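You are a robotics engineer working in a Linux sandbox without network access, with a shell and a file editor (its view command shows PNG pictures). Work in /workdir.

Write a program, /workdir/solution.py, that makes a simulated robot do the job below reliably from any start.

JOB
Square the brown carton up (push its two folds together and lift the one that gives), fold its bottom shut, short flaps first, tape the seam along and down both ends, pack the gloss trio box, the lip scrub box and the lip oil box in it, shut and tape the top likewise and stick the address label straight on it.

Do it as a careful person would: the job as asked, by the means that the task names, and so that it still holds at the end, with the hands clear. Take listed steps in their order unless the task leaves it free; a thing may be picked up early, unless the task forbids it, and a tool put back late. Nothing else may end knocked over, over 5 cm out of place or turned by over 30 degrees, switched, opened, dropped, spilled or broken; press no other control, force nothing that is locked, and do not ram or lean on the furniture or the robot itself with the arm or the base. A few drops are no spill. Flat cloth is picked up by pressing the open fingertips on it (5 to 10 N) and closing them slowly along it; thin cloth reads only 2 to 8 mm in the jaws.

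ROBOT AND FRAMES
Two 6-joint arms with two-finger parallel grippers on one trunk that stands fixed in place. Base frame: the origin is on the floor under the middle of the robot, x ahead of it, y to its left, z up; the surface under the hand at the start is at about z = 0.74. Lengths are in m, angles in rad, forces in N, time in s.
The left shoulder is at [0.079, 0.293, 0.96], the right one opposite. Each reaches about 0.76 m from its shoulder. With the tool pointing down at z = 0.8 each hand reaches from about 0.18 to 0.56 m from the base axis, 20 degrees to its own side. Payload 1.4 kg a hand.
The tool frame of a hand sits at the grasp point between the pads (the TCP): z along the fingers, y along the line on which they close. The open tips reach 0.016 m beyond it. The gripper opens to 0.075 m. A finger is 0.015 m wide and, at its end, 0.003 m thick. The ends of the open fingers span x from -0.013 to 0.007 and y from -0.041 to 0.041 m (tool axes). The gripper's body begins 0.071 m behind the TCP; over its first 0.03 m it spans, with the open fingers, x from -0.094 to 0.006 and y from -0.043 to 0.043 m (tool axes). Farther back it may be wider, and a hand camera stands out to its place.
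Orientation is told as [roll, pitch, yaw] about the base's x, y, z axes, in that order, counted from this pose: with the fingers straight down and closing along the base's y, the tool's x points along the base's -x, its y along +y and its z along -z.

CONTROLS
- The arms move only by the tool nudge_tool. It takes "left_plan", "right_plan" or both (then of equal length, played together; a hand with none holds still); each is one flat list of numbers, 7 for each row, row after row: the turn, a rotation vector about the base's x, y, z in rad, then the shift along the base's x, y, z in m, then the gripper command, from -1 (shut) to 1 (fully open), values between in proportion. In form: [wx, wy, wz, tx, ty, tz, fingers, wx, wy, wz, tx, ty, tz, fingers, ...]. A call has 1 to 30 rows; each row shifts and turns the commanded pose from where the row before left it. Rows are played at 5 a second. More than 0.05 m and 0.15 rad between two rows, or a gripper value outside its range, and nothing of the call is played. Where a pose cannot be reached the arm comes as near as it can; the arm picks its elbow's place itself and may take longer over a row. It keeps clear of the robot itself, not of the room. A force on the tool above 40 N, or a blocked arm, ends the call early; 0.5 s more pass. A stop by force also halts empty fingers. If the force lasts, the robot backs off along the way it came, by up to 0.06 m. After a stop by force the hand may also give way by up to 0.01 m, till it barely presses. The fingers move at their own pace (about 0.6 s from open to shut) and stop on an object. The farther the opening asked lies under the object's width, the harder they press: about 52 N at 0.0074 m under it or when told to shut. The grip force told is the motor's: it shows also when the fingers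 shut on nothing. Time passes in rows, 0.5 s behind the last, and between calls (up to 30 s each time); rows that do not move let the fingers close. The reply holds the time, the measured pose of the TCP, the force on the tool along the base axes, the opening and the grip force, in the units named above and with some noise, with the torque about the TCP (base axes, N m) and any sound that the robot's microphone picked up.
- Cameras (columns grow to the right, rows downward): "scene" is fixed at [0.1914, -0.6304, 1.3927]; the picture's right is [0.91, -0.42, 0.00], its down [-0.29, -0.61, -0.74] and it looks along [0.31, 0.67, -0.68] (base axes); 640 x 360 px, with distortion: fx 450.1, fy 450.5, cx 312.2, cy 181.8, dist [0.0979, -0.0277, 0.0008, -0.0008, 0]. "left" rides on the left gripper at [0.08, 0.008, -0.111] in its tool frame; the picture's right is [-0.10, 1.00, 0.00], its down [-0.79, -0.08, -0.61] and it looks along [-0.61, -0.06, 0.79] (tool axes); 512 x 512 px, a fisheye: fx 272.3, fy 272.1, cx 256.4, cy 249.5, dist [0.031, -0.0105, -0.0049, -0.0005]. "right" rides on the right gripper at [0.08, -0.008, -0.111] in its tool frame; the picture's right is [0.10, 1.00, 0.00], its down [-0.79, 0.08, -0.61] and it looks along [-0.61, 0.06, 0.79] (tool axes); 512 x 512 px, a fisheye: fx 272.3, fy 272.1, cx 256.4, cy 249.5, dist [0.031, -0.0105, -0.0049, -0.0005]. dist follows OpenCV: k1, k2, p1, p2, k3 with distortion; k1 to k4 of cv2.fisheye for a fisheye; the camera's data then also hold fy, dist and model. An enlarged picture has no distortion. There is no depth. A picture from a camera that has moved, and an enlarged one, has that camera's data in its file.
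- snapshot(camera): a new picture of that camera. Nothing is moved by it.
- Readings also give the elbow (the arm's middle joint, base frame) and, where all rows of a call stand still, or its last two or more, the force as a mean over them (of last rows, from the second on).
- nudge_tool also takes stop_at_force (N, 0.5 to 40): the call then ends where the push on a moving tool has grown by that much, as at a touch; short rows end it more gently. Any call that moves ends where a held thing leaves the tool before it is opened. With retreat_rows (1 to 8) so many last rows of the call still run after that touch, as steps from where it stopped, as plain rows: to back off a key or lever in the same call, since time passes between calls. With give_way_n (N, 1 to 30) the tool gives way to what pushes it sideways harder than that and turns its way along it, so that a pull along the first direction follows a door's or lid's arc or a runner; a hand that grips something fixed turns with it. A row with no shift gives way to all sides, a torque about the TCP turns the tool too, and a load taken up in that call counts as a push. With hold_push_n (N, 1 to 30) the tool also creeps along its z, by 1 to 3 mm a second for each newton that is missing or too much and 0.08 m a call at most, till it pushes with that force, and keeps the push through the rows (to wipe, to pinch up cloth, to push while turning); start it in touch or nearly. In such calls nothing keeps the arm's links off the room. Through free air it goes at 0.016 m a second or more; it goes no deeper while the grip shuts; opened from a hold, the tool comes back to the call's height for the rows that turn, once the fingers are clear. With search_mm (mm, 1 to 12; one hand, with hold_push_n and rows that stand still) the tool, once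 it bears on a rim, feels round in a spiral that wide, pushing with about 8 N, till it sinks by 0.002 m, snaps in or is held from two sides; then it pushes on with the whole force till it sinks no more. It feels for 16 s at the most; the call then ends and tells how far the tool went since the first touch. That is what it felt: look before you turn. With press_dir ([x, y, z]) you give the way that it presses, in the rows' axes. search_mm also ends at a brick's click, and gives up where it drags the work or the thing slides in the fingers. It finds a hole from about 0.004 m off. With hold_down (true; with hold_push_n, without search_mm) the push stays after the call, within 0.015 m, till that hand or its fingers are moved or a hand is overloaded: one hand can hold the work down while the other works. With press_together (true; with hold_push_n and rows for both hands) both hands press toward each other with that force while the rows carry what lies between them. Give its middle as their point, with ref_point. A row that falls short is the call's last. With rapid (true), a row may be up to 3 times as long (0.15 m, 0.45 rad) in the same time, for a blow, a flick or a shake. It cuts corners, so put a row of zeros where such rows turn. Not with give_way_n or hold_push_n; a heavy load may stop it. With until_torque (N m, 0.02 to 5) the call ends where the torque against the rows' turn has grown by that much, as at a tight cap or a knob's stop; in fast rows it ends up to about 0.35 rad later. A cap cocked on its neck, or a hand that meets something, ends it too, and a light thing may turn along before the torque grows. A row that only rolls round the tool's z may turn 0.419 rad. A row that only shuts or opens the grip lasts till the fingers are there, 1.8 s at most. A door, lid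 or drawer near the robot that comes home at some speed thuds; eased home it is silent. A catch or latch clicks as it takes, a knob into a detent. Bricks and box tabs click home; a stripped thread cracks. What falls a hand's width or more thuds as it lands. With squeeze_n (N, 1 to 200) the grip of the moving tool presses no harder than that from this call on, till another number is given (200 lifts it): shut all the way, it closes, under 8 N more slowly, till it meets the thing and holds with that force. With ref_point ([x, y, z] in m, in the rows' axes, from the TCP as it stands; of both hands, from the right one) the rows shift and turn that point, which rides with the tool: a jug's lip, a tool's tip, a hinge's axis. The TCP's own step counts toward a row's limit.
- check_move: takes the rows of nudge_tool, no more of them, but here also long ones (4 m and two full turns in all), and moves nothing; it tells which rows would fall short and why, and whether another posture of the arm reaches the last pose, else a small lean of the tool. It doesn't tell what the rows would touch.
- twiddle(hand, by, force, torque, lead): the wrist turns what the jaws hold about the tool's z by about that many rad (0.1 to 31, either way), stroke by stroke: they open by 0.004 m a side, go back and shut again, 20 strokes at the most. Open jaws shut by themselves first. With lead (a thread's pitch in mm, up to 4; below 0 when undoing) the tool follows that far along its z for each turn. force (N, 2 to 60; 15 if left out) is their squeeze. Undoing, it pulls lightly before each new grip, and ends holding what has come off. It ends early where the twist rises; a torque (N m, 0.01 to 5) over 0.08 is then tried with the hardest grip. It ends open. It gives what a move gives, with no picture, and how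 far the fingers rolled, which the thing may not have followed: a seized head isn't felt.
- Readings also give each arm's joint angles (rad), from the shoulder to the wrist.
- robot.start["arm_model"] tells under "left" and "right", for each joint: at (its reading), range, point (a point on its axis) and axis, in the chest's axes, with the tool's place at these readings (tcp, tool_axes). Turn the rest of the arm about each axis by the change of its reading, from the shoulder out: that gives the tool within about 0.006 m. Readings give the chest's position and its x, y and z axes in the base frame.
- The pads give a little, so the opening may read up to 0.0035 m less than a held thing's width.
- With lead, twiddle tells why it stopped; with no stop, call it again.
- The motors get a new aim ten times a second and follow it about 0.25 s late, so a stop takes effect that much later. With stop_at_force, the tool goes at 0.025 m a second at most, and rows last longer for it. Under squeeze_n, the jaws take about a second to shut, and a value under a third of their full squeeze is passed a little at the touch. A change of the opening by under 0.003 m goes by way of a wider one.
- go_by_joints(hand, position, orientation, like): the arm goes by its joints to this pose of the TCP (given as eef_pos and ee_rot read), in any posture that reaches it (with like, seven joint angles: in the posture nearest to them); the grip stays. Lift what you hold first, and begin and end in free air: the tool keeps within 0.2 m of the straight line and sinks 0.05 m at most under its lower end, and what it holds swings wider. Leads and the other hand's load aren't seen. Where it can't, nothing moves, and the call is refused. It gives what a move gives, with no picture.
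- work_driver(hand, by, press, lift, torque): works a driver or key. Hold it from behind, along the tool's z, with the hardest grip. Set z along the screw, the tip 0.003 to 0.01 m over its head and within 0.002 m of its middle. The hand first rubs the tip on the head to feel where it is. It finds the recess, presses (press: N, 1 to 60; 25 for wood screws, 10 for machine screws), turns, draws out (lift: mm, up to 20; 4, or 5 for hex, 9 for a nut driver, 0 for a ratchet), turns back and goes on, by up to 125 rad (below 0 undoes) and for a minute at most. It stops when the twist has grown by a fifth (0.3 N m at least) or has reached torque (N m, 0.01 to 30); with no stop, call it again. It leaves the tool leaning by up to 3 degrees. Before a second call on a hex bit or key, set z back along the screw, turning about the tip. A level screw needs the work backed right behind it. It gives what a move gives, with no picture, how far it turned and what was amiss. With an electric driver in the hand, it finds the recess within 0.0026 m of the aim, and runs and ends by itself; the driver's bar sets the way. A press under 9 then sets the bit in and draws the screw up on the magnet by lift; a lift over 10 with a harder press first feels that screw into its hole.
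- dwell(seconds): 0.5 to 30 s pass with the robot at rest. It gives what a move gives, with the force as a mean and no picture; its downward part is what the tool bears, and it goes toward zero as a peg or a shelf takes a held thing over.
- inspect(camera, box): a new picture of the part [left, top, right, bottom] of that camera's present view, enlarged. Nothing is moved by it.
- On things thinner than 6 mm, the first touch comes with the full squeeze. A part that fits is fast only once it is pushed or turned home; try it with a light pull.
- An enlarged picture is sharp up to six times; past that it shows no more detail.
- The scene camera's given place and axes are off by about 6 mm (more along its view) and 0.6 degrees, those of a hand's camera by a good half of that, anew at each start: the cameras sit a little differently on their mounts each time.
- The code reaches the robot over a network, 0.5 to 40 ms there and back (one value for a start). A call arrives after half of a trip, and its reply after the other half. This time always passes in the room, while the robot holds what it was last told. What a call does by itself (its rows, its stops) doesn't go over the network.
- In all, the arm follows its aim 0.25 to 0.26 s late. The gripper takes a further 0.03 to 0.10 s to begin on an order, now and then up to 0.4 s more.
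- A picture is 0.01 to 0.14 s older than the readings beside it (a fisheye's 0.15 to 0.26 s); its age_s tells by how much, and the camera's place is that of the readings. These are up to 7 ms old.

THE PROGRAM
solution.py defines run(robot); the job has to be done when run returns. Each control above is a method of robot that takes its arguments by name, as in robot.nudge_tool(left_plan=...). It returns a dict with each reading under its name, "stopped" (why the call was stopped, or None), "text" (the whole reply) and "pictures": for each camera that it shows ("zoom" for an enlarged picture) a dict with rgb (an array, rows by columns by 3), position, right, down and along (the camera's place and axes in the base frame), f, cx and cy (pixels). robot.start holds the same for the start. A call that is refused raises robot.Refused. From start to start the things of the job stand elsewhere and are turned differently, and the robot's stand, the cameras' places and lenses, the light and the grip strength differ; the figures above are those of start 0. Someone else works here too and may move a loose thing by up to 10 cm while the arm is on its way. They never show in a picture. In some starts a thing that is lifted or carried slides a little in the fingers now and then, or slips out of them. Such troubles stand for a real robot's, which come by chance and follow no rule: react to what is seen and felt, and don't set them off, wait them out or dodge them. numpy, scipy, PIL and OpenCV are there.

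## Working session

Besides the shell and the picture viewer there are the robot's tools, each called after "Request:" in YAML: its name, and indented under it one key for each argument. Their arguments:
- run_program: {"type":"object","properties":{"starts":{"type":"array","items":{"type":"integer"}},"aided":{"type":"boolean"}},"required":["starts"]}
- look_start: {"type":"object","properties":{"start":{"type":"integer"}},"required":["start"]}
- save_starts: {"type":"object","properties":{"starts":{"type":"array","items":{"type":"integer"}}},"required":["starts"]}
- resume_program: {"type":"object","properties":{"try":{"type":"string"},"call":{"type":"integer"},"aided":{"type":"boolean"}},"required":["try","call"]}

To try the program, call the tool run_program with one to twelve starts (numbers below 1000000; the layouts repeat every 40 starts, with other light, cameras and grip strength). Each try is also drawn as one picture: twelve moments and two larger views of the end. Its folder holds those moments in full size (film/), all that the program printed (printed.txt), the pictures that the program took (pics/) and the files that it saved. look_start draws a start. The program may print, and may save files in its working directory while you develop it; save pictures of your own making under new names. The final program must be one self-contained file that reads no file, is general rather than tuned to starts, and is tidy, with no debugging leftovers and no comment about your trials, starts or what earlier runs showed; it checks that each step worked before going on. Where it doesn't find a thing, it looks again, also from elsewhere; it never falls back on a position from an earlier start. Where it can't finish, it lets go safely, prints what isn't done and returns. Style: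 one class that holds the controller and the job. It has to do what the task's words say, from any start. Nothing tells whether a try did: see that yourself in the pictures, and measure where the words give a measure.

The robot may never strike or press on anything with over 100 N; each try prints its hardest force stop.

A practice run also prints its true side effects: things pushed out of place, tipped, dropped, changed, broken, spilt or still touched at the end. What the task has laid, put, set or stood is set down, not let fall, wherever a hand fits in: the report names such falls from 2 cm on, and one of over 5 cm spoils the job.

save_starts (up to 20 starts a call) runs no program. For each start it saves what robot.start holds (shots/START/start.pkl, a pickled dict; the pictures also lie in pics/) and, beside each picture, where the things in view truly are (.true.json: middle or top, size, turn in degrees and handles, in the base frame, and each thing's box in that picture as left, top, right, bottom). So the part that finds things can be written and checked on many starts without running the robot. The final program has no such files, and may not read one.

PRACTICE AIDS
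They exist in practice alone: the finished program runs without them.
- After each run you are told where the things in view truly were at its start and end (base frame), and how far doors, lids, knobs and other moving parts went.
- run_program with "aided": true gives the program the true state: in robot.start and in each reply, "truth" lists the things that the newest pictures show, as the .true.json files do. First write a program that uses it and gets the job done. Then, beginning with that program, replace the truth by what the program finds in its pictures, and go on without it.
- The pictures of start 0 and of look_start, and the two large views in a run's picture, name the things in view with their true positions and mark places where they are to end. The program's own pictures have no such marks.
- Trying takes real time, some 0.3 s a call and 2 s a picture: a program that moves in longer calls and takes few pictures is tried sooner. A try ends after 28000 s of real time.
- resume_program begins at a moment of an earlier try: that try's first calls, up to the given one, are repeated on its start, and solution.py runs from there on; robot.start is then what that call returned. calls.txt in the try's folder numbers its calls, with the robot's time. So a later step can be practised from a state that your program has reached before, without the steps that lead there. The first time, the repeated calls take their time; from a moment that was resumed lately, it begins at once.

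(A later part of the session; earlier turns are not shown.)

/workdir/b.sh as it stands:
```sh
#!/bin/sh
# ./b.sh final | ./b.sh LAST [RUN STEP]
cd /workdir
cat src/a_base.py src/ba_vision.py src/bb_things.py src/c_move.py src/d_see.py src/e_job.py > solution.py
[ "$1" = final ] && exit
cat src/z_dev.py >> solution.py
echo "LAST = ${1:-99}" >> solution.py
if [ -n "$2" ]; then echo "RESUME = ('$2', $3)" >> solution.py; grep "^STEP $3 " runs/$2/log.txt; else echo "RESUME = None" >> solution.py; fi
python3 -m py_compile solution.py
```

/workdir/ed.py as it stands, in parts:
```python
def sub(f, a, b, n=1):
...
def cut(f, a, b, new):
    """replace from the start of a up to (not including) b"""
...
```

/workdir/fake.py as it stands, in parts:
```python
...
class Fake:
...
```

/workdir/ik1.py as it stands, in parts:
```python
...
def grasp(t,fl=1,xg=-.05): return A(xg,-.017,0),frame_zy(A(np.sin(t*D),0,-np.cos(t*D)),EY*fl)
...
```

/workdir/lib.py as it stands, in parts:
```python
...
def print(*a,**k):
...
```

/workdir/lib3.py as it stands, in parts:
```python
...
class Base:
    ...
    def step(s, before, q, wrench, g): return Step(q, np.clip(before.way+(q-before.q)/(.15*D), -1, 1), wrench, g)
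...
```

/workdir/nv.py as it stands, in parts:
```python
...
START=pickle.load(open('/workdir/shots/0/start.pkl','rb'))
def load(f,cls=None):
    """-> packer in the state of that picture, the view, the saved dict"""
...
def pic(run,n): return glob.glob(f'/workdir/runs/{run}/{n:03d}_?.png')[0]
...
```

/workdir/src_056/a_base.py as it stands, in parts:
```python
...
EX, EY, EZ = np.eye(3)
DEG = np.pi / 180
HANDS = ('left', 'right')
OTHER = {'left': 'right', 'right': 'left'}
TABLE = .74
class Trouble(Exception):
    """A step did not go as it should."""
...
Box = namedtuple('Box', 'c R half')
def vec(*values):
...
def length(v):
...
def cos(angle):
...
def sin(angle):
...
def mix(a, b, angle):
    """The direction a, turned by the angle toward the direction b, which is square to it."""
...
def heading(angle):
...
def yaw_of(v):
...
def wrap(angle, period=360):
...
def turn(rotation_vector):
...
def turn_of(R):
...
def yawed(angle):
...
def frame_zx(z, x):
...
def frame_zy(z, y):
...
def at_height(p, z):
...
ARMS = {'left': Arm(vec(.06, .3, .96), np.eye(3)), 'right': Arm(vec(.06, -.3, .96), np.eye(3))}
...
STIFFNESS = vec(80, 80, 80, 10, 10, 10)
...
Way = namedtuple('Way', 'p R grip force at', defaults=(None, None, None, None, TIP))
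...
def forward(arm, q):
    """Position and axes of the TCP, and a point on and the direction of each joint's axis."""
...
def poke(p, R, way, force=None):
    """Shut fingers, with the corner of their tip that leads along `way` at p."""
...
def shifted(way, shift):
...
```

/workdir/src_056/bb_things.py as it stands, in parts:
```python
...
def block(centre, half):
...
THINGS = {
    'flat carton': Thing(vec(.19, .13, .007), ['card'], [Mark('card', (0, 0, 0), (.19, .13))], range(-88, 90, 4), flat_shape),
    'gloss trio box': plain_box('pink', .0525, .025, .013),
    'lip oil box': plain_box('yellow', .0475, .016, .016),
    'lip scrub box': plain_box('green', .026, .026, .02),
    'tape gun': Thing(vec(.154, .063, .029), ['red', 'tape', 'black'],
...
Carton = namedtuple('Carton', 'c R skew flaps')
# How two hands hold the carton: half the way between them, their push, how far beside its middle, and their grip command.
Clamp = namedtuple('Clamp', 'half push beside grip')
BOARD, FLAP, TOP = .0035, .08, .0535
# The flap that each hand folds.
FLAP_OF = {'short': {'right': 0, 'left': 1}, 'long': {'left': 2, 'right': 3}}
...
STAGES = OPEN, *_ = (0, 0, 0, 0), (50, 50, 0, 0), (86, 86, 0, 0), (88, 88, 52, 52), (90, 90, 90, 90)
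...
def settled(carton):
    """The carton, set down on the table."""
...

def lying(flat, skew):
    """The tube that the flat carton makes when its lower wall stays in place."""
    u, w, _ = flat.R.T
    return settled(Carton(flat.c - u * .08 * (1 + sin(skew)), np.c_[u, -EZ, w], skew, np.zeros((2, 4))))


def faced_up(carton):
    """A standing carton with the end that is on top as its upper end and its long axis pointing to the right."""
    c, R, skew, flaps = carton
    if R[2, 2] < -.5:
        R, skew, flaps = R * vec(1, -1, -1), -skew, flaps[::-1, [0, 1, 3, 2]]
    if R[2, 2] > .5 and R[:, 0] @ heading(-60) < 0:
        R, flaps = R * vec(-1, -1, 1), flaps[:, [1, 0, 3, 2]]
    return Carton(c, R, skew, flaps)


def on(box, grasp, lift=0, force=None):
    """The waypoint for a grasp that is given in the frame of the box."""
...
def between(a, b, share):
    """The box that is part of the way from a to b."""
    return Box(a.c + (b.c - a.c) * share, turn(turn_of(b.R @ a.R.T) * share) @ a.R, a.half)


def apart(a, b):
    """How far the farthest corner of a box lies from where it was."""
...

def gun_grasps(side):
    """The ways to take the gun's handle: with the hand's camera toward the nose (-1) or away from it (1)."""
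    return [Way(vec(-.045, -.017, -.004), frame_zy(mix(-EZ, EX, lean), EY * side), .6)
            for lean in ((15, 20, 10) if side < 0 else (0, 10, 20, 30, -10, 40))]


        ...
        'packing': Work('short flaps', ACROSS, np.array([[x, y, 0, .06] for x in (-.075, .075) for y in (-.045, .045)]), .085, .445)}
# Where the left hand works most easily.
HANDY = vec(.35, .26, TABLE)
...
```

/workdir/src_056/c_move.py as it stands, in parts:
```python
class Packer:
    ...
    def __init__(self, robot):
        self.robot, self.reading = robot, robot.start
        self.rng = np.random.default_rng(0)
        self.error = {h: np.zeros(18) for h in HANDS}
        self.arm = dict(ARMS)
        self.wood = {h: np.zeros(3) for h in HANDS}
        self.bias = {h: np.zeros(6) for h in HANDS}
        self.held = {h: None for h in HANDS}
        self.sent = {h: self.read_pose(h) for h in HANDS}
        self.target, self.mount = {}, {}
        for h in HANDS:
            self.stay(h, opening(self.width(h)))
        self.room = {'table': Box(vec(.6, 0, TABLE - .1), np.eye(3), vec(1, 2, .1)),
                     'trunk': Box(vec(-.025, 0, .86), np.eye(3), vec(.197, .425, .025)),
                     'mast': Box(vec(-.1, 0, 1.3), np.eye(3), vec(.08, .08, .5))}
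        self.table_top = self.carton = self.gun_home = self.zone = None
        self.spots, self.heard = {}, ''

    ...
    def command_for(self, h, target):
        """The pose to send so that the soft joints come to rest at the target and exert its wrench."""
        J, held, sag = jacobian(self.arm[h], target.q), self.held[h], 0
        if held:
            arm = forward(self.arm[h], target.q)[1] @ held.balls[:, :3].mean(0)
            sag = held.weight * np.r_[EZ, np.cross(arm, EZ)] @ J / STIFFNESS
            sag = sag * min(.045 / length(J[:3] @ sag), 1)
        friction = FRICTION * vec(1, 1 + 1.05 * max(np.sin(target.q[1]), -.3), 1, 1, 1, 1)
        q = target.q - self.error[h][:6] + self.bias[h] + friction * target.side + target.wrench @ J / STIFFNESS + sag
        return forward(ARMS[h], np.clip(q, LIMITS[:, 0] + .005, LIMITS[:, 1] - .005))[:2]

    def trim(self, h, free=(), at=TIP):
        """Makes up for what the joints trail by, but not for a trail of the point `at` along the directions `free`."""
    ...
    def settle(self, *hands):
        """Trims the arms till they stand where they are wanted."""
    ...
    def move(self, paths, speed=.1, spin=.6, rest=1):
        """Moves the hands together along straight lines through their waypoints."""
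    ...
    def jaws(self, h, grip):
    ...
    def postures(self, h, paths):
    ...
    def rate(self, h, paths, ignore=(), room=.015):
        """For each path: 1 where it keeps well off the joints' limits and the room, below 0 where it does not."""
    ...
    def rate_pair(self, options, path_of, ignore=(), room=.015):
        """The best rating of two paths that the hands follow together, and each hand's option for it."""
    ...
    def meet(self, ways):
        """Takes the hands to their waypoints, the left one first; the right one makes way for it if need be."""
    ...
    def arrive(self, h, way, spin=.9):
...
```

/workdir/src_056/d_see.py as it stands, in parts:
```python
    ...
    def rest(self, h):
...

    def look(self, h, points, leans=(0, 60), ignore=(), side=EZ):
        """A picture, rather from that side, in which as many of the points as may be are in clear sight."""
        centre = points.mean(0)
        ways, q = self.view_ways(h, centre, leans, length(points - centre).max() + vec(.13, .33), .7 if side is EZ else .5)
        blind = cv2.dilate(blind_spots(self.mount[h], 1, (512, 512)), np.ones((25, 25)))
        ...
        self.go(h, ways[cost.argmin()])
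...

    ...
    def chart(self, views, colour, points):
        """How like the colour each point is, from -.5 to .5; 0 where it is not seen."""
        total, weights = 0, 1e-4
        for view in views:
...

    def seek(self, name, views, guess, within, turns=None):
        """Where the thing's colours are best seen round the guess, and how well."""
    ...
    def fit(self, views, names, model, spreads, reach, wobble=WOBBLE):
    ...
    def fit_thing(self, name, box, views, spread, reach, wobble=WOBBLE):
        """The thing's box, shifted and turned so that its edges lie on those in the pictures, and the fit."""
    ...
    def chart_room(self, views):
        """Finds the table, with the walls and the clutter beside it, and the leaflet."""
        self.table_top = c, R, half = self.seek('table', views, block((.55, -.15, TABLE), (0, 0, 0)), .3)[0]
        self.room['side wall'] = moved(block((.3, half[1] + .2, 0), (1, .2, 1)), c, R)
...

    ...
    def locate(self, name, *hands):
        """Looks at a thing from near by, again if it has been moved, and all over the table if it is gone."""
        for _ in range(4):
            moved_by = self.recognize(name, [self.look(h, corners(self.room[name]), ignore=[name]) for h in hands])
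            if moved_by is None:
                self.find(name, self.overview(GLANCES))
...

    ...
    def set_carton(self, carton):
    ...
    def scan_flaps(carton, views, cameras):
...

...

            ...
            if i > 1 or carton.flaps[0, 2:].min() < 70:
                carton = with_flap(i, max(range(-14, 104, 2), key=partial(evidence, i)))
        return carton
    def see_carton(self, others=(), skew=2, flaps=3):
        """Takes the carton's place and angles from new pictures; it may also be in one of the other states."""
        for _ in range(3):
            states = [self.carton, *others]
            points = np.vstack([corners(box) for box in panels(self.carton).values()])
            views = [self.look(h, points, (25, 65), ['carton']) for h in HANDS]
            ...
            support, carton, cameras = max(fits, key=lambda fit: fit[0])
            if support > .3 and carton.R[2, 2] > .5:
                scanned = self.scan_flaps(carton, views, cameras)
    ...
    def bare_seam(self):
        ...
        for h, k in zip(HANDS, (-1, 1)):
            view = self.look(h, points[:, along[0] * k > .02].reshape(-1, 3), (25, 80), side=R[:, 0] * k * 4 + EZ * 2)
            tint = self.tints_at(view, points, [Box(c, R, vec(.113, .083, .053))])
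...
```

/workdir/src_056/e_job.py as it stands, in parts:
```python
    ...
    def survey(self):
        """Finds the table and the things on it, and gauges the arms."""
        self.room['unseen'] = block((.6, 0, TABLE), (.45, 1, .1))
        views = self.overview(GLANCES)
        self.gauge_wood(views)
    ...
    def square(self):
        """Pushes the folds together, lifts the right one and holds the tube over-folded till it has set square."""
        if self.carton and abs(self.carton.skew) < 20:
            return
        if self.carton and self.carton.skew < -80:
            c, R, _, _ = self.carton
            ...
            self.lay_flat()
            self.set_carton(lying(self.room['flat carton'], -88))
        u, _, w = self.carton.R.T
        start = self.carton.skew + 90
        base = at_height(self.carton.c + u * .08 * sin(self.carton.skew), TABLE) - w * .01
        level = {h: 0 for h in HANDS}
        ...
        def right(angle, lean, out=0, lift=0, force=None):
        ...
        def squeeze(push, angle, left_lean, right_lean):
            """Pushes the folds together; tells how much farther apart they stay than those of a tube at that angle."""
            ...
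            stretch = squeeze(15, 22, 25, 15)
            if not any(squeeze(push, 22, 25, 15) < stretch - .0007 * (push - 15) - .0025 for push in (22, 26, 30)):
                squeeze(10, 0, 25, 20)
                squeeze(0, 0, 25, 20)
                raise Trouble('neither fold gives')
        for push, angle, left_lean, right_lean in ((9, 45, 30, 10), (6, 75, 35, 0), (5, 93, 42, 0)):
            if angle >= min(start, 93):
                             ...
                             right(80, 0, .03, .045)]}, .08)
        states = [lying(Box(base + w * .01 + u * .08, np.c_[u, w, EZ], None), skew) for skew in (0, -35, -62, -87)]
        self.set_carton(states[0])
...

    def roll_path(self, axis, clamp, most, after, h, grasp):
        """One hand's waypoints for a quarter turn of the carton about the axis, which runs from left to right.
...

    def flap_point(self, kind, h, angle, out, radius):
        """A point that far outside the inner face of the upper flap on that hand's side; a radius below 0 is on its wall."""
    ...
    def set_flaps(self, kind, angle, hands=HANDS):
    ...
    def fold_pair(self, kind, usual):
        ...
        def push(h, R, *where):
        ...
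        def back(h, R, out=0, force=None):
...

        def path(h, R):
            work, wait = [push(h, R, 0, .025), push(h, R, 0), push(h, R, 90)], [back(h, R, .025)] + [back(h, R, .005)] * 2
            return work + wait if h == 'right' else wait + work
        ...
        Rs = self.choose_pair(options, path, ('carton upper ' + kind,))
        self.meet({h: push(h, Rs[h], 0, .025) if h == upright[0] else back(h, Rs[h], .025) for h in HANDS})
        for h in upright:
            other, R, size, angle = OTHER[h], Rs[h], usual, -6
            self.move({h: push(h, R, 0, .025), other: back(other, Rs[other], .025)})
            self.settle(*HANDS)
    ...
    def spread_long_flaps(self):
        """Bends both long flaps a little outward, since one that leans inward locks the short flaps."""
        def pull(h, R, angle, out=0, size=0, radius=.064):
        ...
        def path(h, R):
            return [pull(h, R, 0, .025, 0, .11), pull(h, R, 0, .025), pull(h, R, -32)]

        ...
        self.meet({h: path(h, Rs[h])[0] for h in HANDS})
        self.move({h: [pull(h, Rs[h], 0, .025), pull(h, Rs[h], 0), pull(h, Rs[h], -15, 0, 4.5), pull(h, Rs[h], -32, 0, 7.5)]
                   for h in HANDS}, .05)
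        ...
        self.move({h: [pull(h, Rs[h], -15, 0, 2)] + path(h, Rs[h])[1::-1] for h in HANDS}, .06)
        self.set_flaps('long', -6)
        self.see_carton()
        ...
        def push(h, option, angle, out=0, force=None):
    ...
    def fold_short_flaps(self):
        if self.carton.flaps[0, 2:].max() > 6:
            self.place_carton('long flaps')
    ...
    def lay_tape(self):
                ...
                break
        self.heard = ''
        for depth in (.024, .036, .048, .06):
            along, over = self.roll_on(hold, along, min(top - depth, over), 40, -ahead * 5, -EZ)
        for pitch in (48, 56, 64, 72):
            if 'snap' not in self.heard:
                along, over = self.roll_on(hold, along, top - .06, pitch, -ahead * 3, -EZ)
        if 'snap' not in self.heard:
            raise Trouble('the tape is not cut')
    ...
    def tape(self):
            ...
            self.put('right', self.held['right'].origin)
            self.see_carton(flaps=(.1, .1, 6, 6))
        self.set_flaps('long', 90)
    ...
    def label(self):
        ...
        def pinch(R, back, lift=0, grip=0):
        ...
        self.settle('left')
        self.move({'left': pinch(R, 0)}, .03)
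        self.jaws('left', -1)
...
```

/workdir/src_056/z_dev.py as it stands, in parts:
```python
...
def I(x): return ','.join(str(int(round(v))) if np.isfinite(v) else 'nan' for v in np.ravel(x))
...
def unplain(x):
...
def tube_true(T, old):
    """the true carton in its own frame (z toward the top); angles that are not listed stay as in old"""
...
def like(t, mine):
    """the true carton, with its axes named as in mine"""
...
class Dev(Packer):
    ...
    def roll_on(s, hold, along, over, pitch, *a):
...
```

```bash
cd /workdir; cat > p3.py <<'EOF'
from ed import *
# things
cut('t', 'def lying(flat, skew):', 'def faced_up', '''def lying(flat, skew):
    """The tube that the flat carton makes when its lower wall stays in place; its bottom counts as the upper end."""
    u, w, _ = flat.R.T
    return settled(Carton(flat.c - u * .08 * (1 - sin(skew)), np.c_[u, EZ, -w], skew, np.zeros((2, 4))))


''')
sub('t', '''    """The box that is part of the way from a to b."""
    return Box(a.c + (b.c - a.c) * share, turn(turn_of(b.R @ a.R.T) * share) @ a.R, a.half)''',
 '''    """The box or carton a, part of the way to b."""
    return a._replace(c=a.c + (b.c - a.c) * share, R=turn(turn_of(b.R @ a.R.T) * share) @ a.R)''')
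cut('t', '# How two hands hold the carton', 'BOARD, FLAP', '')
sub('t', 'def gun_grasps(side):', '''def flap_pinches(carton):
    """The ways to pinch one of the carton's upper long flaps, in its own frame."""
    pinches = []
    for along, lean, side, flip in product((0, -.045, .045), (0, -15, 15, -30, 30, -45, 45, -60, 60), (1, -1), (1, -1)):
        flap = mix(EZ, -EY * side, carton.flaps[0, 2 + (side < 0)])
        R = frame_zy(mix(-flap, EX, lean), np.cross(flap, EX) * flip)
        pinches.append(Way(vec(along, .0815 * side, .05) + flap * .062, R, .4))
    return pinches


def gun_grasps(side):''')
# squaring
sub('j', '''        if self.carton and abs(self.carton.skew) < 20:
            return
        if self.carton and self.carton.skew < -80:''', '''        if self.carton and self.carton.skew < 9:
            return
        if self.carton and self.carton.skew > 80:''')
sub('j', '''lying(self.room['flat carton'], -88))
        u, _, w = self.carton.R.T
        start = self.carton.skew + 90
        base = at_height(self.carton.c + u * .08 * sin(self.carton.skew), TABLE) - w * .01''', '''lying(self.room['flat carton'], 88))
        u, w, start = self.carton.R[:, 0], -self.carton.R[:, 2], 90 - self.carton.skew
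        base = at_height(self.carton.c - u * .08 * sin(self.carton.skew), TABLE) - w * .01''')
sub('j', '''            if not any(squeeze(push, 22, 25, 15) < stretch - .0007 * (push - 15) - .0025 for push in (22, 26, 30)):
                squeeze(10, 0, 25, 20)
                squeeze(0, 0, 25, 20)
                raise Trouble('neither fold gives')
''', '''            for push in (22, 26):
                if (give := stretch - .0007 * (push - 15) - squeeze(push, 22, 25, 15)) > .0025:
                    break
            else:
                squeeze(10, 0, 25, 20)
                squeeze(0, 0, 25, 20)
                raise Trouble('neither fold gives')
            if give > .04:
                raise Trouble('a hand has slipped off its fold')
''')
sub('j', 'for skew in (0, -35, -62, -87)]', 'for skew in (0, 35, 62, 87)]')
# rolling and leading
cut('j', '    def roll_path(self', '    def flap_point', '''    def lead_carton(self, goal):
        """Pinches one of the upper long flaps and leads the carton to the goal; one that lies is stood up on the way."""
        start, lies = self.carton, int(self.carton.R[2, 2] < .5)
        stages = [settled(between(start, goal, share)) for share in np.linspace(0, 1, 4 + 6 * lies)]

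        def path(lead, grasp):
            """The hand begins with the turn that it has at the stage `lead`."""
            ways = [on(stage, grasp, .005 + .007 * lies, EZ * 1.2 * lies)._replace(R=stages[max(i, lead)].R @ grasp.R, grip=-1)
                    for i, stage in enumerate(stages)]
            first = on(start, grasp)._replace(R=ways[0].R)
            return [shifted(first, start.R[:, 2] * .04), first, *ways, on(goal, grasp._replace(grip=-1)), on(goal, grasp, .05)]

        paths = [path(*option) for option in product(range(1 + 2 * lies), flap_pinches(start))]
        scores = np.array([np.minimum(self.rate(h, [ways[:2] for ways in paths], ('arm',), .006), self.rate(h, paths, ('carton', 'arm')))
                           - np.linspace(0, .3, len(paths)) + .2 * (h == 'left') * (1 - lies) for h in HANDS])
        if scores.max() < -.35:
            raise Trouble('the hands find no way to lead the carton')
        hand, best = np.unravel_index(scores.argmax(), scores.shape)
        h, (near, first, *ways, last, off) = HANDS[hand], paths[best]
        self.rest(OTHER[h])
        self.arrive(h, near)
        self.move({h: first}, .06)
        self.jaws(h, -1)
        self.move({h: ways}, .08, .4)
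        self.trim(h, [EZ])
        self.move({h: last}, .04)
        self.jaws(h, 0)
        self.move({h: off._replace(grip=0)})
        self.set_carton(stages[-1])
        self.see_carton(stages[:1] if lies else stages[:-1], skew=2 if start.flaps.max() > 60 else 6)

    def place_carton(self, work):
        """Sees to it that the carton stands at the place for that work."""
        for _ in range(5):
            goal = settled(self.carton._replace(c=self.spots[work].c, R=self.spots[work].R))
            if apart(*[Box(carton.c, carton.R, vec(.11, .08, 0)) for carton in (self.carton, goal)]) < .025:
                return
            self.lead_carton(goal)
        raise Trouble('the carton does not come to its place')

    def stand_up(self):
        if self.carton.R[2, 2] < .5:
            self.square()
        self.place_carton('short flaps')

    def roll_path(self, axis, most, after, h, grasp):
        """One hand's waypoints for a quarter turn of the carton about the axis, which runs from left to right.

        The hand turns along by `most`. The fingertips bear beside the carton's middle, toward the side that is to come up,
        so that its weight helps it round.
        """
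        before, (lean, flip, pitch) = self.carton, grasp
        swing = wrap(yaw_of(after.R @ (axis @ before.R)) - yaw_of(axis))

        def way(angle, out=0, lift=0, push=0):
            across = heading(yaw_of(axis) + swing * angle / 90)
            inward, front = across if h == 'left' else -across, np.cross(EZ, across)
            height = (before.c[2] - TABLE) * cos(angle) + (after.c[2] - TABLE) * sin(angle)
            middle = at_height(before.c + (after.c - before.c) * angle / 90, TABLE + height + lift)
            ahead = mix(front, -EZ, pitch + min(angle, most))
            R = frame_zx(mix(inward, ahead, lean), -ahead * flip)
            p = middle - mix(front, -EZ, angle) * .022 - mix(EZ, front, angle) * BOARD - inward * (.08 + BOARD + out)
            return poke(p, R, inward, push * inward)._replace(grip=.1)

        return ([way(0, .04, .02), way(0, .015), way(0), way(0, push=7)]
                + [way(angle, 0, .025, 7) for angle in range(0, 91, 15)] + [way(90, 0, .002, 7), way(90), way(90, .035)])

    def roll(self):
        """Takes the carton by its long walls between both hands and tips it forward by a quarter turn."""
        axis, options, plans = -self.carton.R[:, 1] * np.sign(self.carton.R[1, 1]), {}, []
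        for h in HANDS:
            grasps = list(product((40, 47, 33, 54), (1, -1), (25, 15, 35, 5, 45, 55, 65)))
            scores = self.rate(h, [self.roll_path(axis, 0, self.carton, h, grasp)[2:3] for grasp in grasps], ('arm',), .01)
            options[h] = [grasp for grasp, score in zip(grasps, scores) if score > min(.4, scores.max() - .2)]
        for most, yaw, spot in product((90, 77, 64), (-106, -112, -100), (self.spots['short flaps'], self.spots['long flaps'])):
            states = [settled(self.carton._replace(c=spot.c, R=yawed(yaw - yaw_of(axis)) @ turn(-axis * angle * DEG) @ self.carton.R))
                      for angle in (90, 0, 180)]
            path = partial(self.roll_path, axis, most, states[0])
            score, grasps = self.rate_pair(options, path, ('carton',))
            plans.append((score - (90 - most) * .005, grasps, path, states))
            if score > .25:
                break
        score, grasps, path, states = max(plans, key=lambda plan: plan[0])
        if score < -.4:
            raise Trouble('the hands find no way to turn the carton')
        paths = {h: path(h, grasps[h]) for h in HANDS}
        self.meet({h: paths[h][0] for h in HANDS})
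        self.move({h: paths[h][1] for h in HANDS})
        self.settle(*HANDS)
        for first, last, speed in ((2, 4, .04), (4, 12, .15), (12, 14, .06)):
            self.move({h: paths[h][first:last] for h in HANDS}, speed, .7)
        self.set_carton(faced_up(states[0]))
        self.see_carton([faced_up(state) for state in states[1:]])

    def turn_over(self):
        """Gives the carton quarter turns till it stands on its taped end."""
        for _ in range(5):
            if self.carton.R[2, 2] > .5 and self.carton.flaps[1].min() > 60:
                return self.spread_long_flaps()
            self.roll()
        raise Trouble('the carton does not turn over')

''')
# folding
sub('j', '''        def path(h, R):
            work, wait = [push(h, R, 0, .025), push''', '''        def ready(h, R):
            return push(h, R, min(self.carton.flaps[0, FLAP_OF[kind][h]] + 6, 0), .025)

        def path(h, R):
            work, wait = [ready(h, R), push''')
sub('j', "self.meet({h: push(h, Rs[h], 0, .025) if h == upright[0]", "self.meet({h: ready(h, Rs[h]) if h == upright[0]")
sub('j', "self.move({h: push(h, R, 0, .025), other: back(other, Rs[other], .025)})", "self.move({h: ready(h, R), other: back(other, Rs[other], .025)})")
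sub('j', "pull(h, R, -32)]", "pull(h, R, -30)]"); sub('j', "pull(h, Rs[h], -32, 0, 7.5)]", "pull(h, Rs[h], -30, 0, 7)]")
sub('j', "self.set_flaps('long', -6)", "self.set_flaps('long', -8)")
sub('j', "if self.carton.flaps[0, 2:].max() > 6:", "if self.carton.flaps[0, 2:].max() > 6 or abs(self.carton.skew) > 9:")
# taping
sub('j', '''        self.heard = ''
        for depth in (.024, .036, .048, .06):
            along, over = self.roll_on(hold, along, min(top - depth, over), 40, -ahead * 5, -EZ)
        for pitch in (48, 56, 64, 72):
            if 'snap' not in self.heard:
                along, over = self.roll_on(hold, along, top - .06, pitch, -ahead * 3, -EZ)
''', '''        self.heard, least = '', along - .015
        for depth in (.024, .036, .048, .06):
            along, over = self.roll_on(hold, max(along, least), min(top - depth, over), 40, -ahead * 5, -EZ)
        for pitch in (48, 56, 64, 72):
            if 'snap' not in self.heard:
                along, over = self.roll_on(hold, along, top - .06, pitch, -ahead * 3, -EZ)
''')
sub('j', "self.see_carton(flaps=(.1, .1, 6, 6))", "self.see_carton([self.carton._replace(flaps=vec(STAGES[-2], self.carton.flaps[1]))], flaps=(.1, .1, 6, 6))")
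sub('m', '''        q = target.q - self.error[h][:6] + self.bias[h] + friction * target.side + target.wrench @ J / STIFFNESS + sag
        return forward(ARMS[h], np.clip(q, ''', '''        extra = self.bias[h] + friction * target.side + target.wrench @ J / STIFFNESS + sag
        if held:
            extra = extra * min(.063 / length(J[:3] @ extra), 1)
        q = target.q - self.error[h][:6] + extra
        return forward(ARMS[h], np.clip(q, ''')
# label
sub('j', "self.move({'left': pinch(R, 0)}, .03)", "self.move({'left': [pinch(R, 0), pinch(R, -.002, .007, -.5)]}, .03)")
sub('j', "        for _ in range(3):\n            try:\n                step()", "        for _ in range(4):\n            try:\n                step()")
# seeing
sub('s', "total, weights = 0, 1e-4", "total, weights = 0, .03 if colour == 'wood' else 1e-4")
sub('s', "range(-14, 104, 2)", "range(-24, 104, 2)")
sub('s', "if support > .3 and carton.R[2, 2] > .5:", "if support > .3 and carton.R[2, 2] > .5 and carton.flaps[0, 2:].min() < 80:")
sub('s', "ignore=(), side=EZ):", "ignore=(), side=EZ, ease=.7):"); sub('s', ".7 if side is EZ else .5)", "ease)")
sub('s', "(25, 80), side=R[:, 0] * k * 4 + EZ * 2)", "(25, 80), (), R[:, 0] * k * 4 + EZ * 2, .5)")
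cut('m', "        self.room = {'table': Box", "        self.table_top =", "        self.room = dict(FIXTURES)\n")
sub('t', "# Where the left hand works most easily.", """# The table, as far as it might reach, and the robot's own trunk.
FIXTURES = {'table': block((.6, 0, TABLE - .1), (1, 2, .1)), 'trunk': block((-.025, 0, .86), (.197, .425, .025)),
            'mast': block((-.1, 0, 1.3), (.08, .08, .5))}
# Where the left hand works most easily.""")
sub('j', "        self.room['unseen'] = block((.6, 0, TABLE), (.45, 1, .1))\n", "        self.room = dict(FIXTURES, unseen=block((.6, 0, TABLE), (.45, 1, .1)))\n")
EOF
python3 p3.py && ./b.sh 99 && cat dr.sh && cat fake.py | head -70
```

```text
#!/bin/sh
# two dry runs in parallel: dr.sh "1 3" "6 9"
export OMP_NUM_THREADS=1; cd /workdir
timeout 560 python3 dry.py $1 > v/d1.txt 2>&1 &
timeout 560 python3 dry.py $2 > v/d2.txt 2>&1; wait; cat v/d1.txt v/d2.txt | cut -c1-190
import numpy as np
from scipy.spatial.transform import Rotation as Rot
R0=np.diag([-1.,1,-1])
class Fake:
    class Refused(Exception): pass
    def __init__(s,st): s.start=st; s.st=dict(st); s.st.update(text='',stopped=None); s.n=0
    def nudge_tool(s,left_plan=None,right_plan=None,**k):
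        s.st=dict(s.st); s.n+=1
        for h,pl in (('left',left_plan),('right',right_plan)):
            if pl is None: continue
            rows=np.reshape(pl,(-1,7)); assert len(rows)<=30 and np.linalg.norm(rows[:,:3],axis=1).max()<=.15 and np.linalg.norm(rows[:,3:6],axis=1).max()<=.05 and np.abs(rows[:,6]).max()<=1
            p=np.array(s.st[h+'_eef_pos']); R=Rot.from_euler('xyz',s.st[h+'_ee_rot']).as_matrix()@R0
            for r in rows: R=Rot.from_rotvec(r[:3]).as_matrix()@R; p=p+r[3:6]
            s.st[h+'_eef_pos']=list(p); s.st[h+'_ee_rot']=list(Rot.from_matrix(R@R0).as_euler('xyz')); s.st[h+'_grip_width']=max((rows[-1,6]+1)*.0375,0)
        s.st['time_s']+=len(rows)*.2+.5
        return s.st
    def dwell(s,seconds): s.st=dict(s.st); s.st['time_s']+=seconds; return s.st
    def snapshot(s,camera): return s.st
    def inspect(s,camera,box): return s.st
```

```bash
cd /workdir; cat dry.py; ./dr.sh "1 16" "21 29"
```

```text
"""dry run without physics: python3 dry.py layouts... ; env FIRST/LAST"""
from nv import *
ROOMS=pickle.load(open('/workdir/v/rooms.pkl','rb'))
class Dry(Packer):
    def survey(s):
        d=unplain(ROOMS[s.n]); s.room.update(d['room']); s.table_top=d['table_top']; s.mount=d['mount']
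        if 'tape gun' not in s.room: s.room['tape gun']=Box(vec(.05,-.53,.769),yawed(-40),THINGS['tape gun'].half)
        s.rest('right'); s.rest('left'); s.gun_home=s.locate('tape gun','right'); s.rest('right'); s.locate('label feeder','left')
    def command_for(s,h,t): return forward(s.arm[h],t.q)[:2]
    def trim(s,*a,**k): pass
    def reconcile(s,h,k): pass
    def lag(s,h,at=TIP): return super().lag(h,at)-(s.target[h].wrench[:3]*.001 if sys._getframe(1).f_code.co_name=='squeeze' else 0)
    def see_gun_in_hand(s): pass
    def snap(s,h): return View(h,s.joints(h),s.mount[h],None)
    def tints_at(s,view,points,solids=()): return points*np.nan
    def recognize(s,name,views): return 0
    def is_packed(s,name):
        c,R,_,_=s.carton; s.look('left',(c+square_grid(20,.005)*(1,.7,0)@R.T)[::8,::8].reshape(-1,3),(0,25)); return True
    def see_carton(s,*a,**k):
        points=np.vstack([corners(box) for box in panels(s.carton).values()])
        for h in HANDS: s.look(h,points,(25,65),['carton'])
    def pick(s,h,name,grasps,*g): s.w=2*(HANDLE if name=='tape gun' else THINGS[name]).half[1]; print('   pick',name,I(s.room[name].c[:2]*1e3),I(yaw_of(s.room[name].R[:,0]))) if V else 0; super().pick(h,name,grasps,*g)
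    def put(s,h,goal): print('    put',I(goal.c[:2]*1e3),I(yaw_of(goal.R[:,0]))) if V else 0; super().put(h,goal)
    def slide(s,name,goal,holds,force):
        box=s.room[name]; P=np.array([corners(between(box,goal,t)) for t in np.linspace(0,1,12)]); P=np.linspace(P[:,:,None],P[:,None],9)
        gaps={n:round(box_gap(b,P).min()*1e3) for n,b in s.room.items() if n not in(name,'table')}
        print('   slide',name,I(box.c[:2]*1e3),I(yaw_of(box.R[:,0])),'->',I(goal.c[:2]*1e3),[I(x[0][:2]*100)+f'/{x[1]}/{x[2]}' for x in holds.values()],{n:g for n,g in gaps.items() if g<12}); super().slide(name,goal,holds,force)
    def width(s,h): return s.w if h in s.target and s.target[h].grip==-1 else s.reading[h+'_grip_width']
    def roll_on(s,hold,along,over,pitch,*a):
        r=super().roll_on(hold,along,over,pitch,*a); s.heard+='snap'*(pitch==48)
        return (.1255,over-.02) if along>.117 and over>0 else r
    def choose(s,h,options,path_of,ignore=(),room=.015):
        sc=s.rate(h,[path_of(o) for o in options],ignore,room).max()
        if sc<.35: print('      choose',caller(),round(sc,2),s.why(h,[path_of(o) for o in options],ignore,room))
        return super().choose(h,options,path_of,ignore,room)
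    def choose_pair(s,options,path_of,ignore=(),room=.015):
        sc,r=super().rate_pair(options,path_of,ignore,room)
        if sc<-.1: print('      PAIR',caller(),round(sc,2),*[s.why(h,[path_of(h,o) for o in options[h]],ignore+('arm',),room) for h in HANDS])
        r=super().choose_pair(options,path_of,ignore,room); P={h:[path_of(h,r[h])] for h in HANDS}
        sc=[s.rate(h,P[h],ignore+('arm',),room)[0] for h in HANDS]; g=ball_gap(*[s.balls(h,s.postures(h,P[h])[0][0],P[h][0][0].grip) for h in HANDS]).min()
        if min(sc)<.35 or g<.008: print('      pair',caller(),I(vec(*sc)*100),'gap',round(g*1e3))
        return r
    def why(s,h,paths,ignore,room):
        sc=s.rate(h,paths,ignore,room); i=sc.argmax(); q,m=s.postures(h,[paths[i]]); q=q[0]; C,r=s.balls(h,q,paths[0][0].grip); r[FINGER_ENDS]=-1
        g={n:round(float((box_gap(b,C)-r).min())*1e3) for n,b in s.room.items() if not n.startswith(ignore)}
        if 'arm' not in ignore: g['arm']=round(1e3*ball_gap((C,r),s.balls(OTHER[h])).min()-10)
        L=np.minimum(q-LIMITS[:,0],LIMITS[:,1]-q); k=np.unravel_index(L.argmin(),L.shape)
        return f"[{h[0]} {sc[i]:.2f} m{m.min()/DEG:.0f} j{k[1]+1}@{k[0]} {({n:v for n,v in g.items() if v<6})}]"
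    def rate_pair(s,*a):
        r=super().rate_pair(*a)
        if caller().startswith('roll'): s.rolls=getattr(s,'rolls',[])+[r]
        return r
    def roll(s,*a):
        s.rolls=[]
        try: super().roll(*a)
        finally:
            r=max(s.rolls,key=lambda r:r[0])
            if r[0]<.25 or len(s.rolls)>3: print('      roll',round(r[0],2),len(s.rolls),*r[1].values())
    def play(s,targets):
        for h in targets[0]:
            Q=np.array([x[h].q for x in targets]); C,r=s.balls(h,Q,targets[-1][h].grip); r[FINGER_ENDS]=-1; o=OTHER[h]
            bad={n:round(float((box_gap(b,C)-r).min())*1e3) for n,b in s.room.items()}
            bad['arm']=round(1e3*ball_gap((C,r),s.balls(o,np.array([x[o].q for x in targets]),targets[-1][o].grip) if o in targets[0] else s.balls(o)).min())
            m=np.minimum(Q-LIMITS[:,0],LIMITS[:,1]-Q).min(0)/DEG; free=sys._getframe(1).f_code.co_name=='go'; who=caller()
            bad={n:v for n,v in bad.items() if v<-3 and (free or not (n.startswith('carton') or s.held[h] and n=='table' or n in BOXES+('tape gun',) and who.startswith(('pick','set_down','put','pack'))))}
            if (bad or m.min()<3) and (who,h) not in s.told: s.told.add((who,h)); print('      !',who,h,bad,'j',m.argmin()+1,round(m.min()))
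        super().play(targets)
    def work(s):
        for x in s.steps():
            if not s.attempt(*x): return
    def attempt(s,name,step):
        t=s.reading['time_s']; t0=time.time()
        try: step()
        except Trouble as e: print('  TROUBLE',name,e,[f'{x.name}:{x.lineno}' for x in traceback.extract_tb(e.__traceback__)[1:]]); return False
        if V: print(' ',name,round(s.reading['time_s']-t),'s',round(time.time()-t0),'cpu')
        if name=='make room': print('   spots',{k[:5]:I(v.c[:2]*100) for k,v in s.spots.items()})
        return True
V=os.environ.get('V')
for n in map(int,sys.argv[1:]):
    print('== layout',n); s=Dry(Fake(pickle.load(open(f'shots/{n}/start.pkl','rb')))); s.n=n; s.w=0; s.told=set(); s.work(); print('   sim',round(s.reading['time_s']),'calls',s.robot.n)
== layout 1
   spots {'squar': '41,-14', 'short': '39,-1', 'long ': '42,-7', 'packi': '39,0'}
   slide flat carton 532,-250 -53 -> 410,-140 ['-16,0/25/0', '16,0/25/0'] {}
   sim 1143 calls 466
== layout 16
   spots {'squar': '45,-14', 'short': '44,-1', 'long ': '47,-4', 'packi': '43,6'}
   slide flat carton 515,-211 -114 -> 450,-140 ['-16,0/38/0', '16,0/10/0'] {}
      ! arrive:963 left {} j 4 3
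      roll 0.43 5 (40, 1, 15) (33, -1, 45)
   sim 1177 calls 475
== layout 21
   spots {'squar': '41,-14', 'short': '39,-1', 'long ': '42,-8', 'packi': '39,0'}
   slide flat carton 477,-221 -126 -> 410,-140 ['-16,0/38/45', '16,0/10/0'] {}
   slide gloss trio box 665,297 100 -> 576,287 ['0,-1/25/90'] {}
   sim 1150 calls 470
== layout 29
   spots {'squar': '40,-19', 'short': '39,-1', 'long ': '42,-4', 'packi': '39,0'}
   slide flat carton 513,-220 -93 -> 400,-190 ['-16,0/25/45', '16,0/10/0'] {'leaflet': 5}
      ! lead_carton:1574 left {} j 6 1
      roll 0.3 5 (33, -1, 25) (33, -1, 55)
   sim 1131 calls 451
```

```bash
cd /workdir; cat > t50.py <<'EOF'
from nv import *
# stand-up plans from the states of run 056
for st in sys.argv[1:]:
    d=unplain(pickle.load(open(f'runs/056_start{st}/step3.pkl','rb'))); s=Dev(Fake(START)); s.__dict__.update(d['state'])
    c,R,sk,fl=s.carton; s.set_carton(Carton(c,R*vec(1,-1,-1),-sk,fl[::-1,[0,1,3,2]])); start=s.carton
    goal=settled(start._replace(c=s.spots['short flaps'].c,R=s.spots['short flaps'].R)); lies=1
    stages=[settled(between(start,goal,x)) for x in np.linspace(0,1,10)]
    def path(lead,grasp):
        ways=[on(stage,grasp,.012)._replace(R=stages[max(i,lead)].R@grasp.R,grip=-1) for i,stage in enumerate(stages)]
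        first=on(start,grasp)._replace(R=ways[0].R)
        return [shifted(first,start.R[:,2]*.04),first,*ways,on(goal,grasp._replace(grip=-1)),on(goal,grasp,.05)]
    names=list(product(range(3),(0,-45,45),(0,-15,15,-30,30,-45,45,-60,60),(1,-1),(1,-1)))
    paths=[path(*o) for o in product(range(3),flap_pinches(start))]; t=time.time(); out=[]
    for h in HANDS:
        a=s.rate(h,[w[:2] for w in paths],('arm',),.006); b=s.rate(h,paths,('carton','arm')); sc=np.minimum(a,b)-np.linspace(0,.3,len(paths)); i=sc.argmax()
        q=s.postures(h,[paths[i]])[0][0]/DEG
        out.append(f"{h[0]} {sc[i]:.2f} ({a[i]:.1f},{b[i]:.1f}) {names[i]} {I(q[0])} > {I(q[-1])}")
    print(st,I(c[:2]*1e3),I(yaw_of(R[:,0])),*out,f'{time.time()-t:.1f}s',sep=' | ')
EOF
python3 t50.py 162 164 167 168 170 171 174 181 183 184
```

```text
162 | 422,-43 | -99 | l 0.38 (0.6,0.6) (2, 0, 45, 1, 1) -69,15,162,-74,76,71 > -29,44,37,73,129,52 | r 0.24 (0.6,0.5) (2, 0, -45, 1, -1) 73,12,163,-66,123,-67 > 27,43,40,74,51,-55 | 0.1s
164 | 455,-7 | -95 | l -0.26 (0.0,0.0) (2, -45, 60, 1, 1) -38,17,172,-88,117,77 > -17,45,43,66,145,58 | r -0.26 (-0.1,-0.1) (1, -45, -60, 1, -1) 65,31,154,-90,99,-80 > 25,46,42,55,38,-46 | 0.1s
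167 | 406,-107 | -90 | l -0.10 (-0.1,-0.1) (0, 0, 15, -1, 1) -87,82,101,-90,18,87 > -51,29,55,85,100,38 | r -0.42 (-0.2,-0.2) (2, -45, -45, 1, -1) 70,3,178,-76,113,-69 > 30,51,25,77,52,-50 | 0.1s
168 | 401,-169 | -94 | l -0.13 (-0.1,-0.1) (0, 0, 60, 1, 1) -78,44,136,-90,76,90 > -33,34,63,40,137,39 | r -0.35 (-0.2,-0.2) (1, 45, -60, 1, 1) -25,18,178,-72,10,64 > 3,29,82,63,31,96 | 0.1s
170 | 424,-64 | -89 | l 0.25 (0.9,0.5) (2, -45, 45, 1, 1) -71,16,158,-68,65,69 > -23,42,40,76,130,59 | r -0.24 (-0.0,-0.0) (2, 0, -15, -1, -1) 80,61,149,-82,148,-52 > 51,23,63,82,81,-38 | 0.1s
171 | 421,-7 | -95 | l 0.25 (0.5,0.5) (2, 0, 45, 1, 1) -68,13,165,-73,73,71 > -29,50,26,79,128,52 | r 0.22 (0.8,0.4) (2, 0, -45, 1, -1) 76,14,159,-66,122,-67 > 28,40,44,72,51,-54 | 0.1s
174 | 423,-68 | -92 | l 0.17 (0.8,0.4) (2, -45, 45, 1, 1) -74,15,160,-70,66,68 > -24,36,50,72,131,58 | r -0.23 (-0.0,-0.0) (2, 0, -45, 1, -1) 65,8,175,-77,109,-71 > 26,45,36,76,51,-55 | 0.1s
181 | 437,-75 | -90 | l 0.35 (0.9,0.6) (2, -45, 45, 1, 1) -70,19,156,-69,68,69 > -23,42,41,76,131,59 | r -0.33 (-0.1,-0.1) (2, 0, -45, 1, -1) 60,5,177,-78,103,-72 > 26,46,33,78,51,-55 | 0.1s
183 | 407,-167 | -94 | l -0.05 (-0.0,-0.0) (0, 0, 60, 1, 1) -76,43,136,-88,78,90 > -31,31,67,41,138,40 | r -0.39 (-0.2,-0.2) (1, 45, -60, 1, 1) -24,21,179,-78,11,68 > 6,26,89,56,30,102 | 0.1s
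184 | 412,-19 | -104 | l -0.06 (0.2,0.2) (2, 0, 45, 1, 1) -62,12,172,-81,86,73 > -28,47,32,76,129,53 | r 0.08 (0.8,0.3) (2, 0, -45, 1, -1) 80,15,153,-56,132,-61 > 27,41,44,72,50,-55 | 0.1s
```

```bash
cd /workdir; cat > t51.py <<'EOF'
from nv import *
import nv
nv.LOG=sys.stdout
tiles=[]
for st in (162,164,167,168,170,174,181,183,184):
    run=f'056_start{st}'; n=len(glob.glob(f'runs/{run}/???_?.png'))
    s,v2,d=load(pic(run,n)); s1,v1,d1=load(pic(run,n-1)); s.__class__=Packer
    place=Box(s.carton.c+s.carton.R@vec(0,.032,TOP),s.carton.R,THINGS['label'].half)
    T=d['truth']; t=tube_true(T,s.true_tube); t=like(t,s.carton._replace(R=s.frame[1].T@s.carton.R)); L=T['address label']
    out=f"{st} true {I((vec(*L['centre'])-t.c)@t.R*1e3)} yaw {wrap(L['yaw']-yaw_of(t.R[:,0]),90):.1f} size {I(vec(*L['size'])*1e3)}"
    for v in (v1,v2):
        box,score=s.seek('label',[v],place,.13); box,fit=s.fit_thing('label',box,[v],.008,24)
        out+=f" | {score:.2f} {np.nanmean(fit.support):.2f} {I((box.c-s.carton.c)@s.carton.R*1e3)} {wrap(yaw_of(box.R[:,0])-yaw_of(place.R[:,0]),180):.1f}"
    print(out)
EOF
python3 t51.py
```

```text
162 true -3,34,53 yaw -0.8 size 76,114,0 | 0.56 0.84 -6,31,53 -0.0 | 0.75 0.84 -5,33,53 0.5
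164 true 0,34,53 yaw -0.6 size 76,114,0 | 0.46 0.50 7,31,53 -0.6 | 0.71 0.86 -1,35,53 -0.7
167 true -2,29,53 yaw 0.4 size 76,114,0 | 0.41 0.78 -4,29,53 -0.2 | 0.71 0.84 -2,32,53 -0.1
168 true -4,32,53 yaw -0.2 size 76,114,0 | 0.35 0.59 -27,17,53 -89.6 | 0.80 0.80 -3,31,53 0.4
170 true -7,30,53 yaw 0.8 size 76,114,0 | 0.52 0.54 3,30,54 0.0 | 0.82 0.83 -7,29,54 0.3
174 true 1,37,53 yaw 0.7 size 76,114,0 | 0.59 0.86 -1,33,53 0.2 | 0.76 0.78 -1,32,53 0.5
181 true 2,37,53 yaw -0.3 size 76,114,0 | 0.76 0.80 -3,33,53 -0.3 | 0.81 0.81 -4,33,53 0.3
183 true -2,33,53 yaw 0.8 size 76,114,0 | 0.52 0.80 -5,33,53 -0.2 | 0.72 0.82 -1,28,53 -0.0
184 true -4,33,53 yaw -0.9 size 76,114,0 | 0.72 0.79 -5,33,53 -0.7 | 0.76 0.84 -4,30,53 -0.9
```

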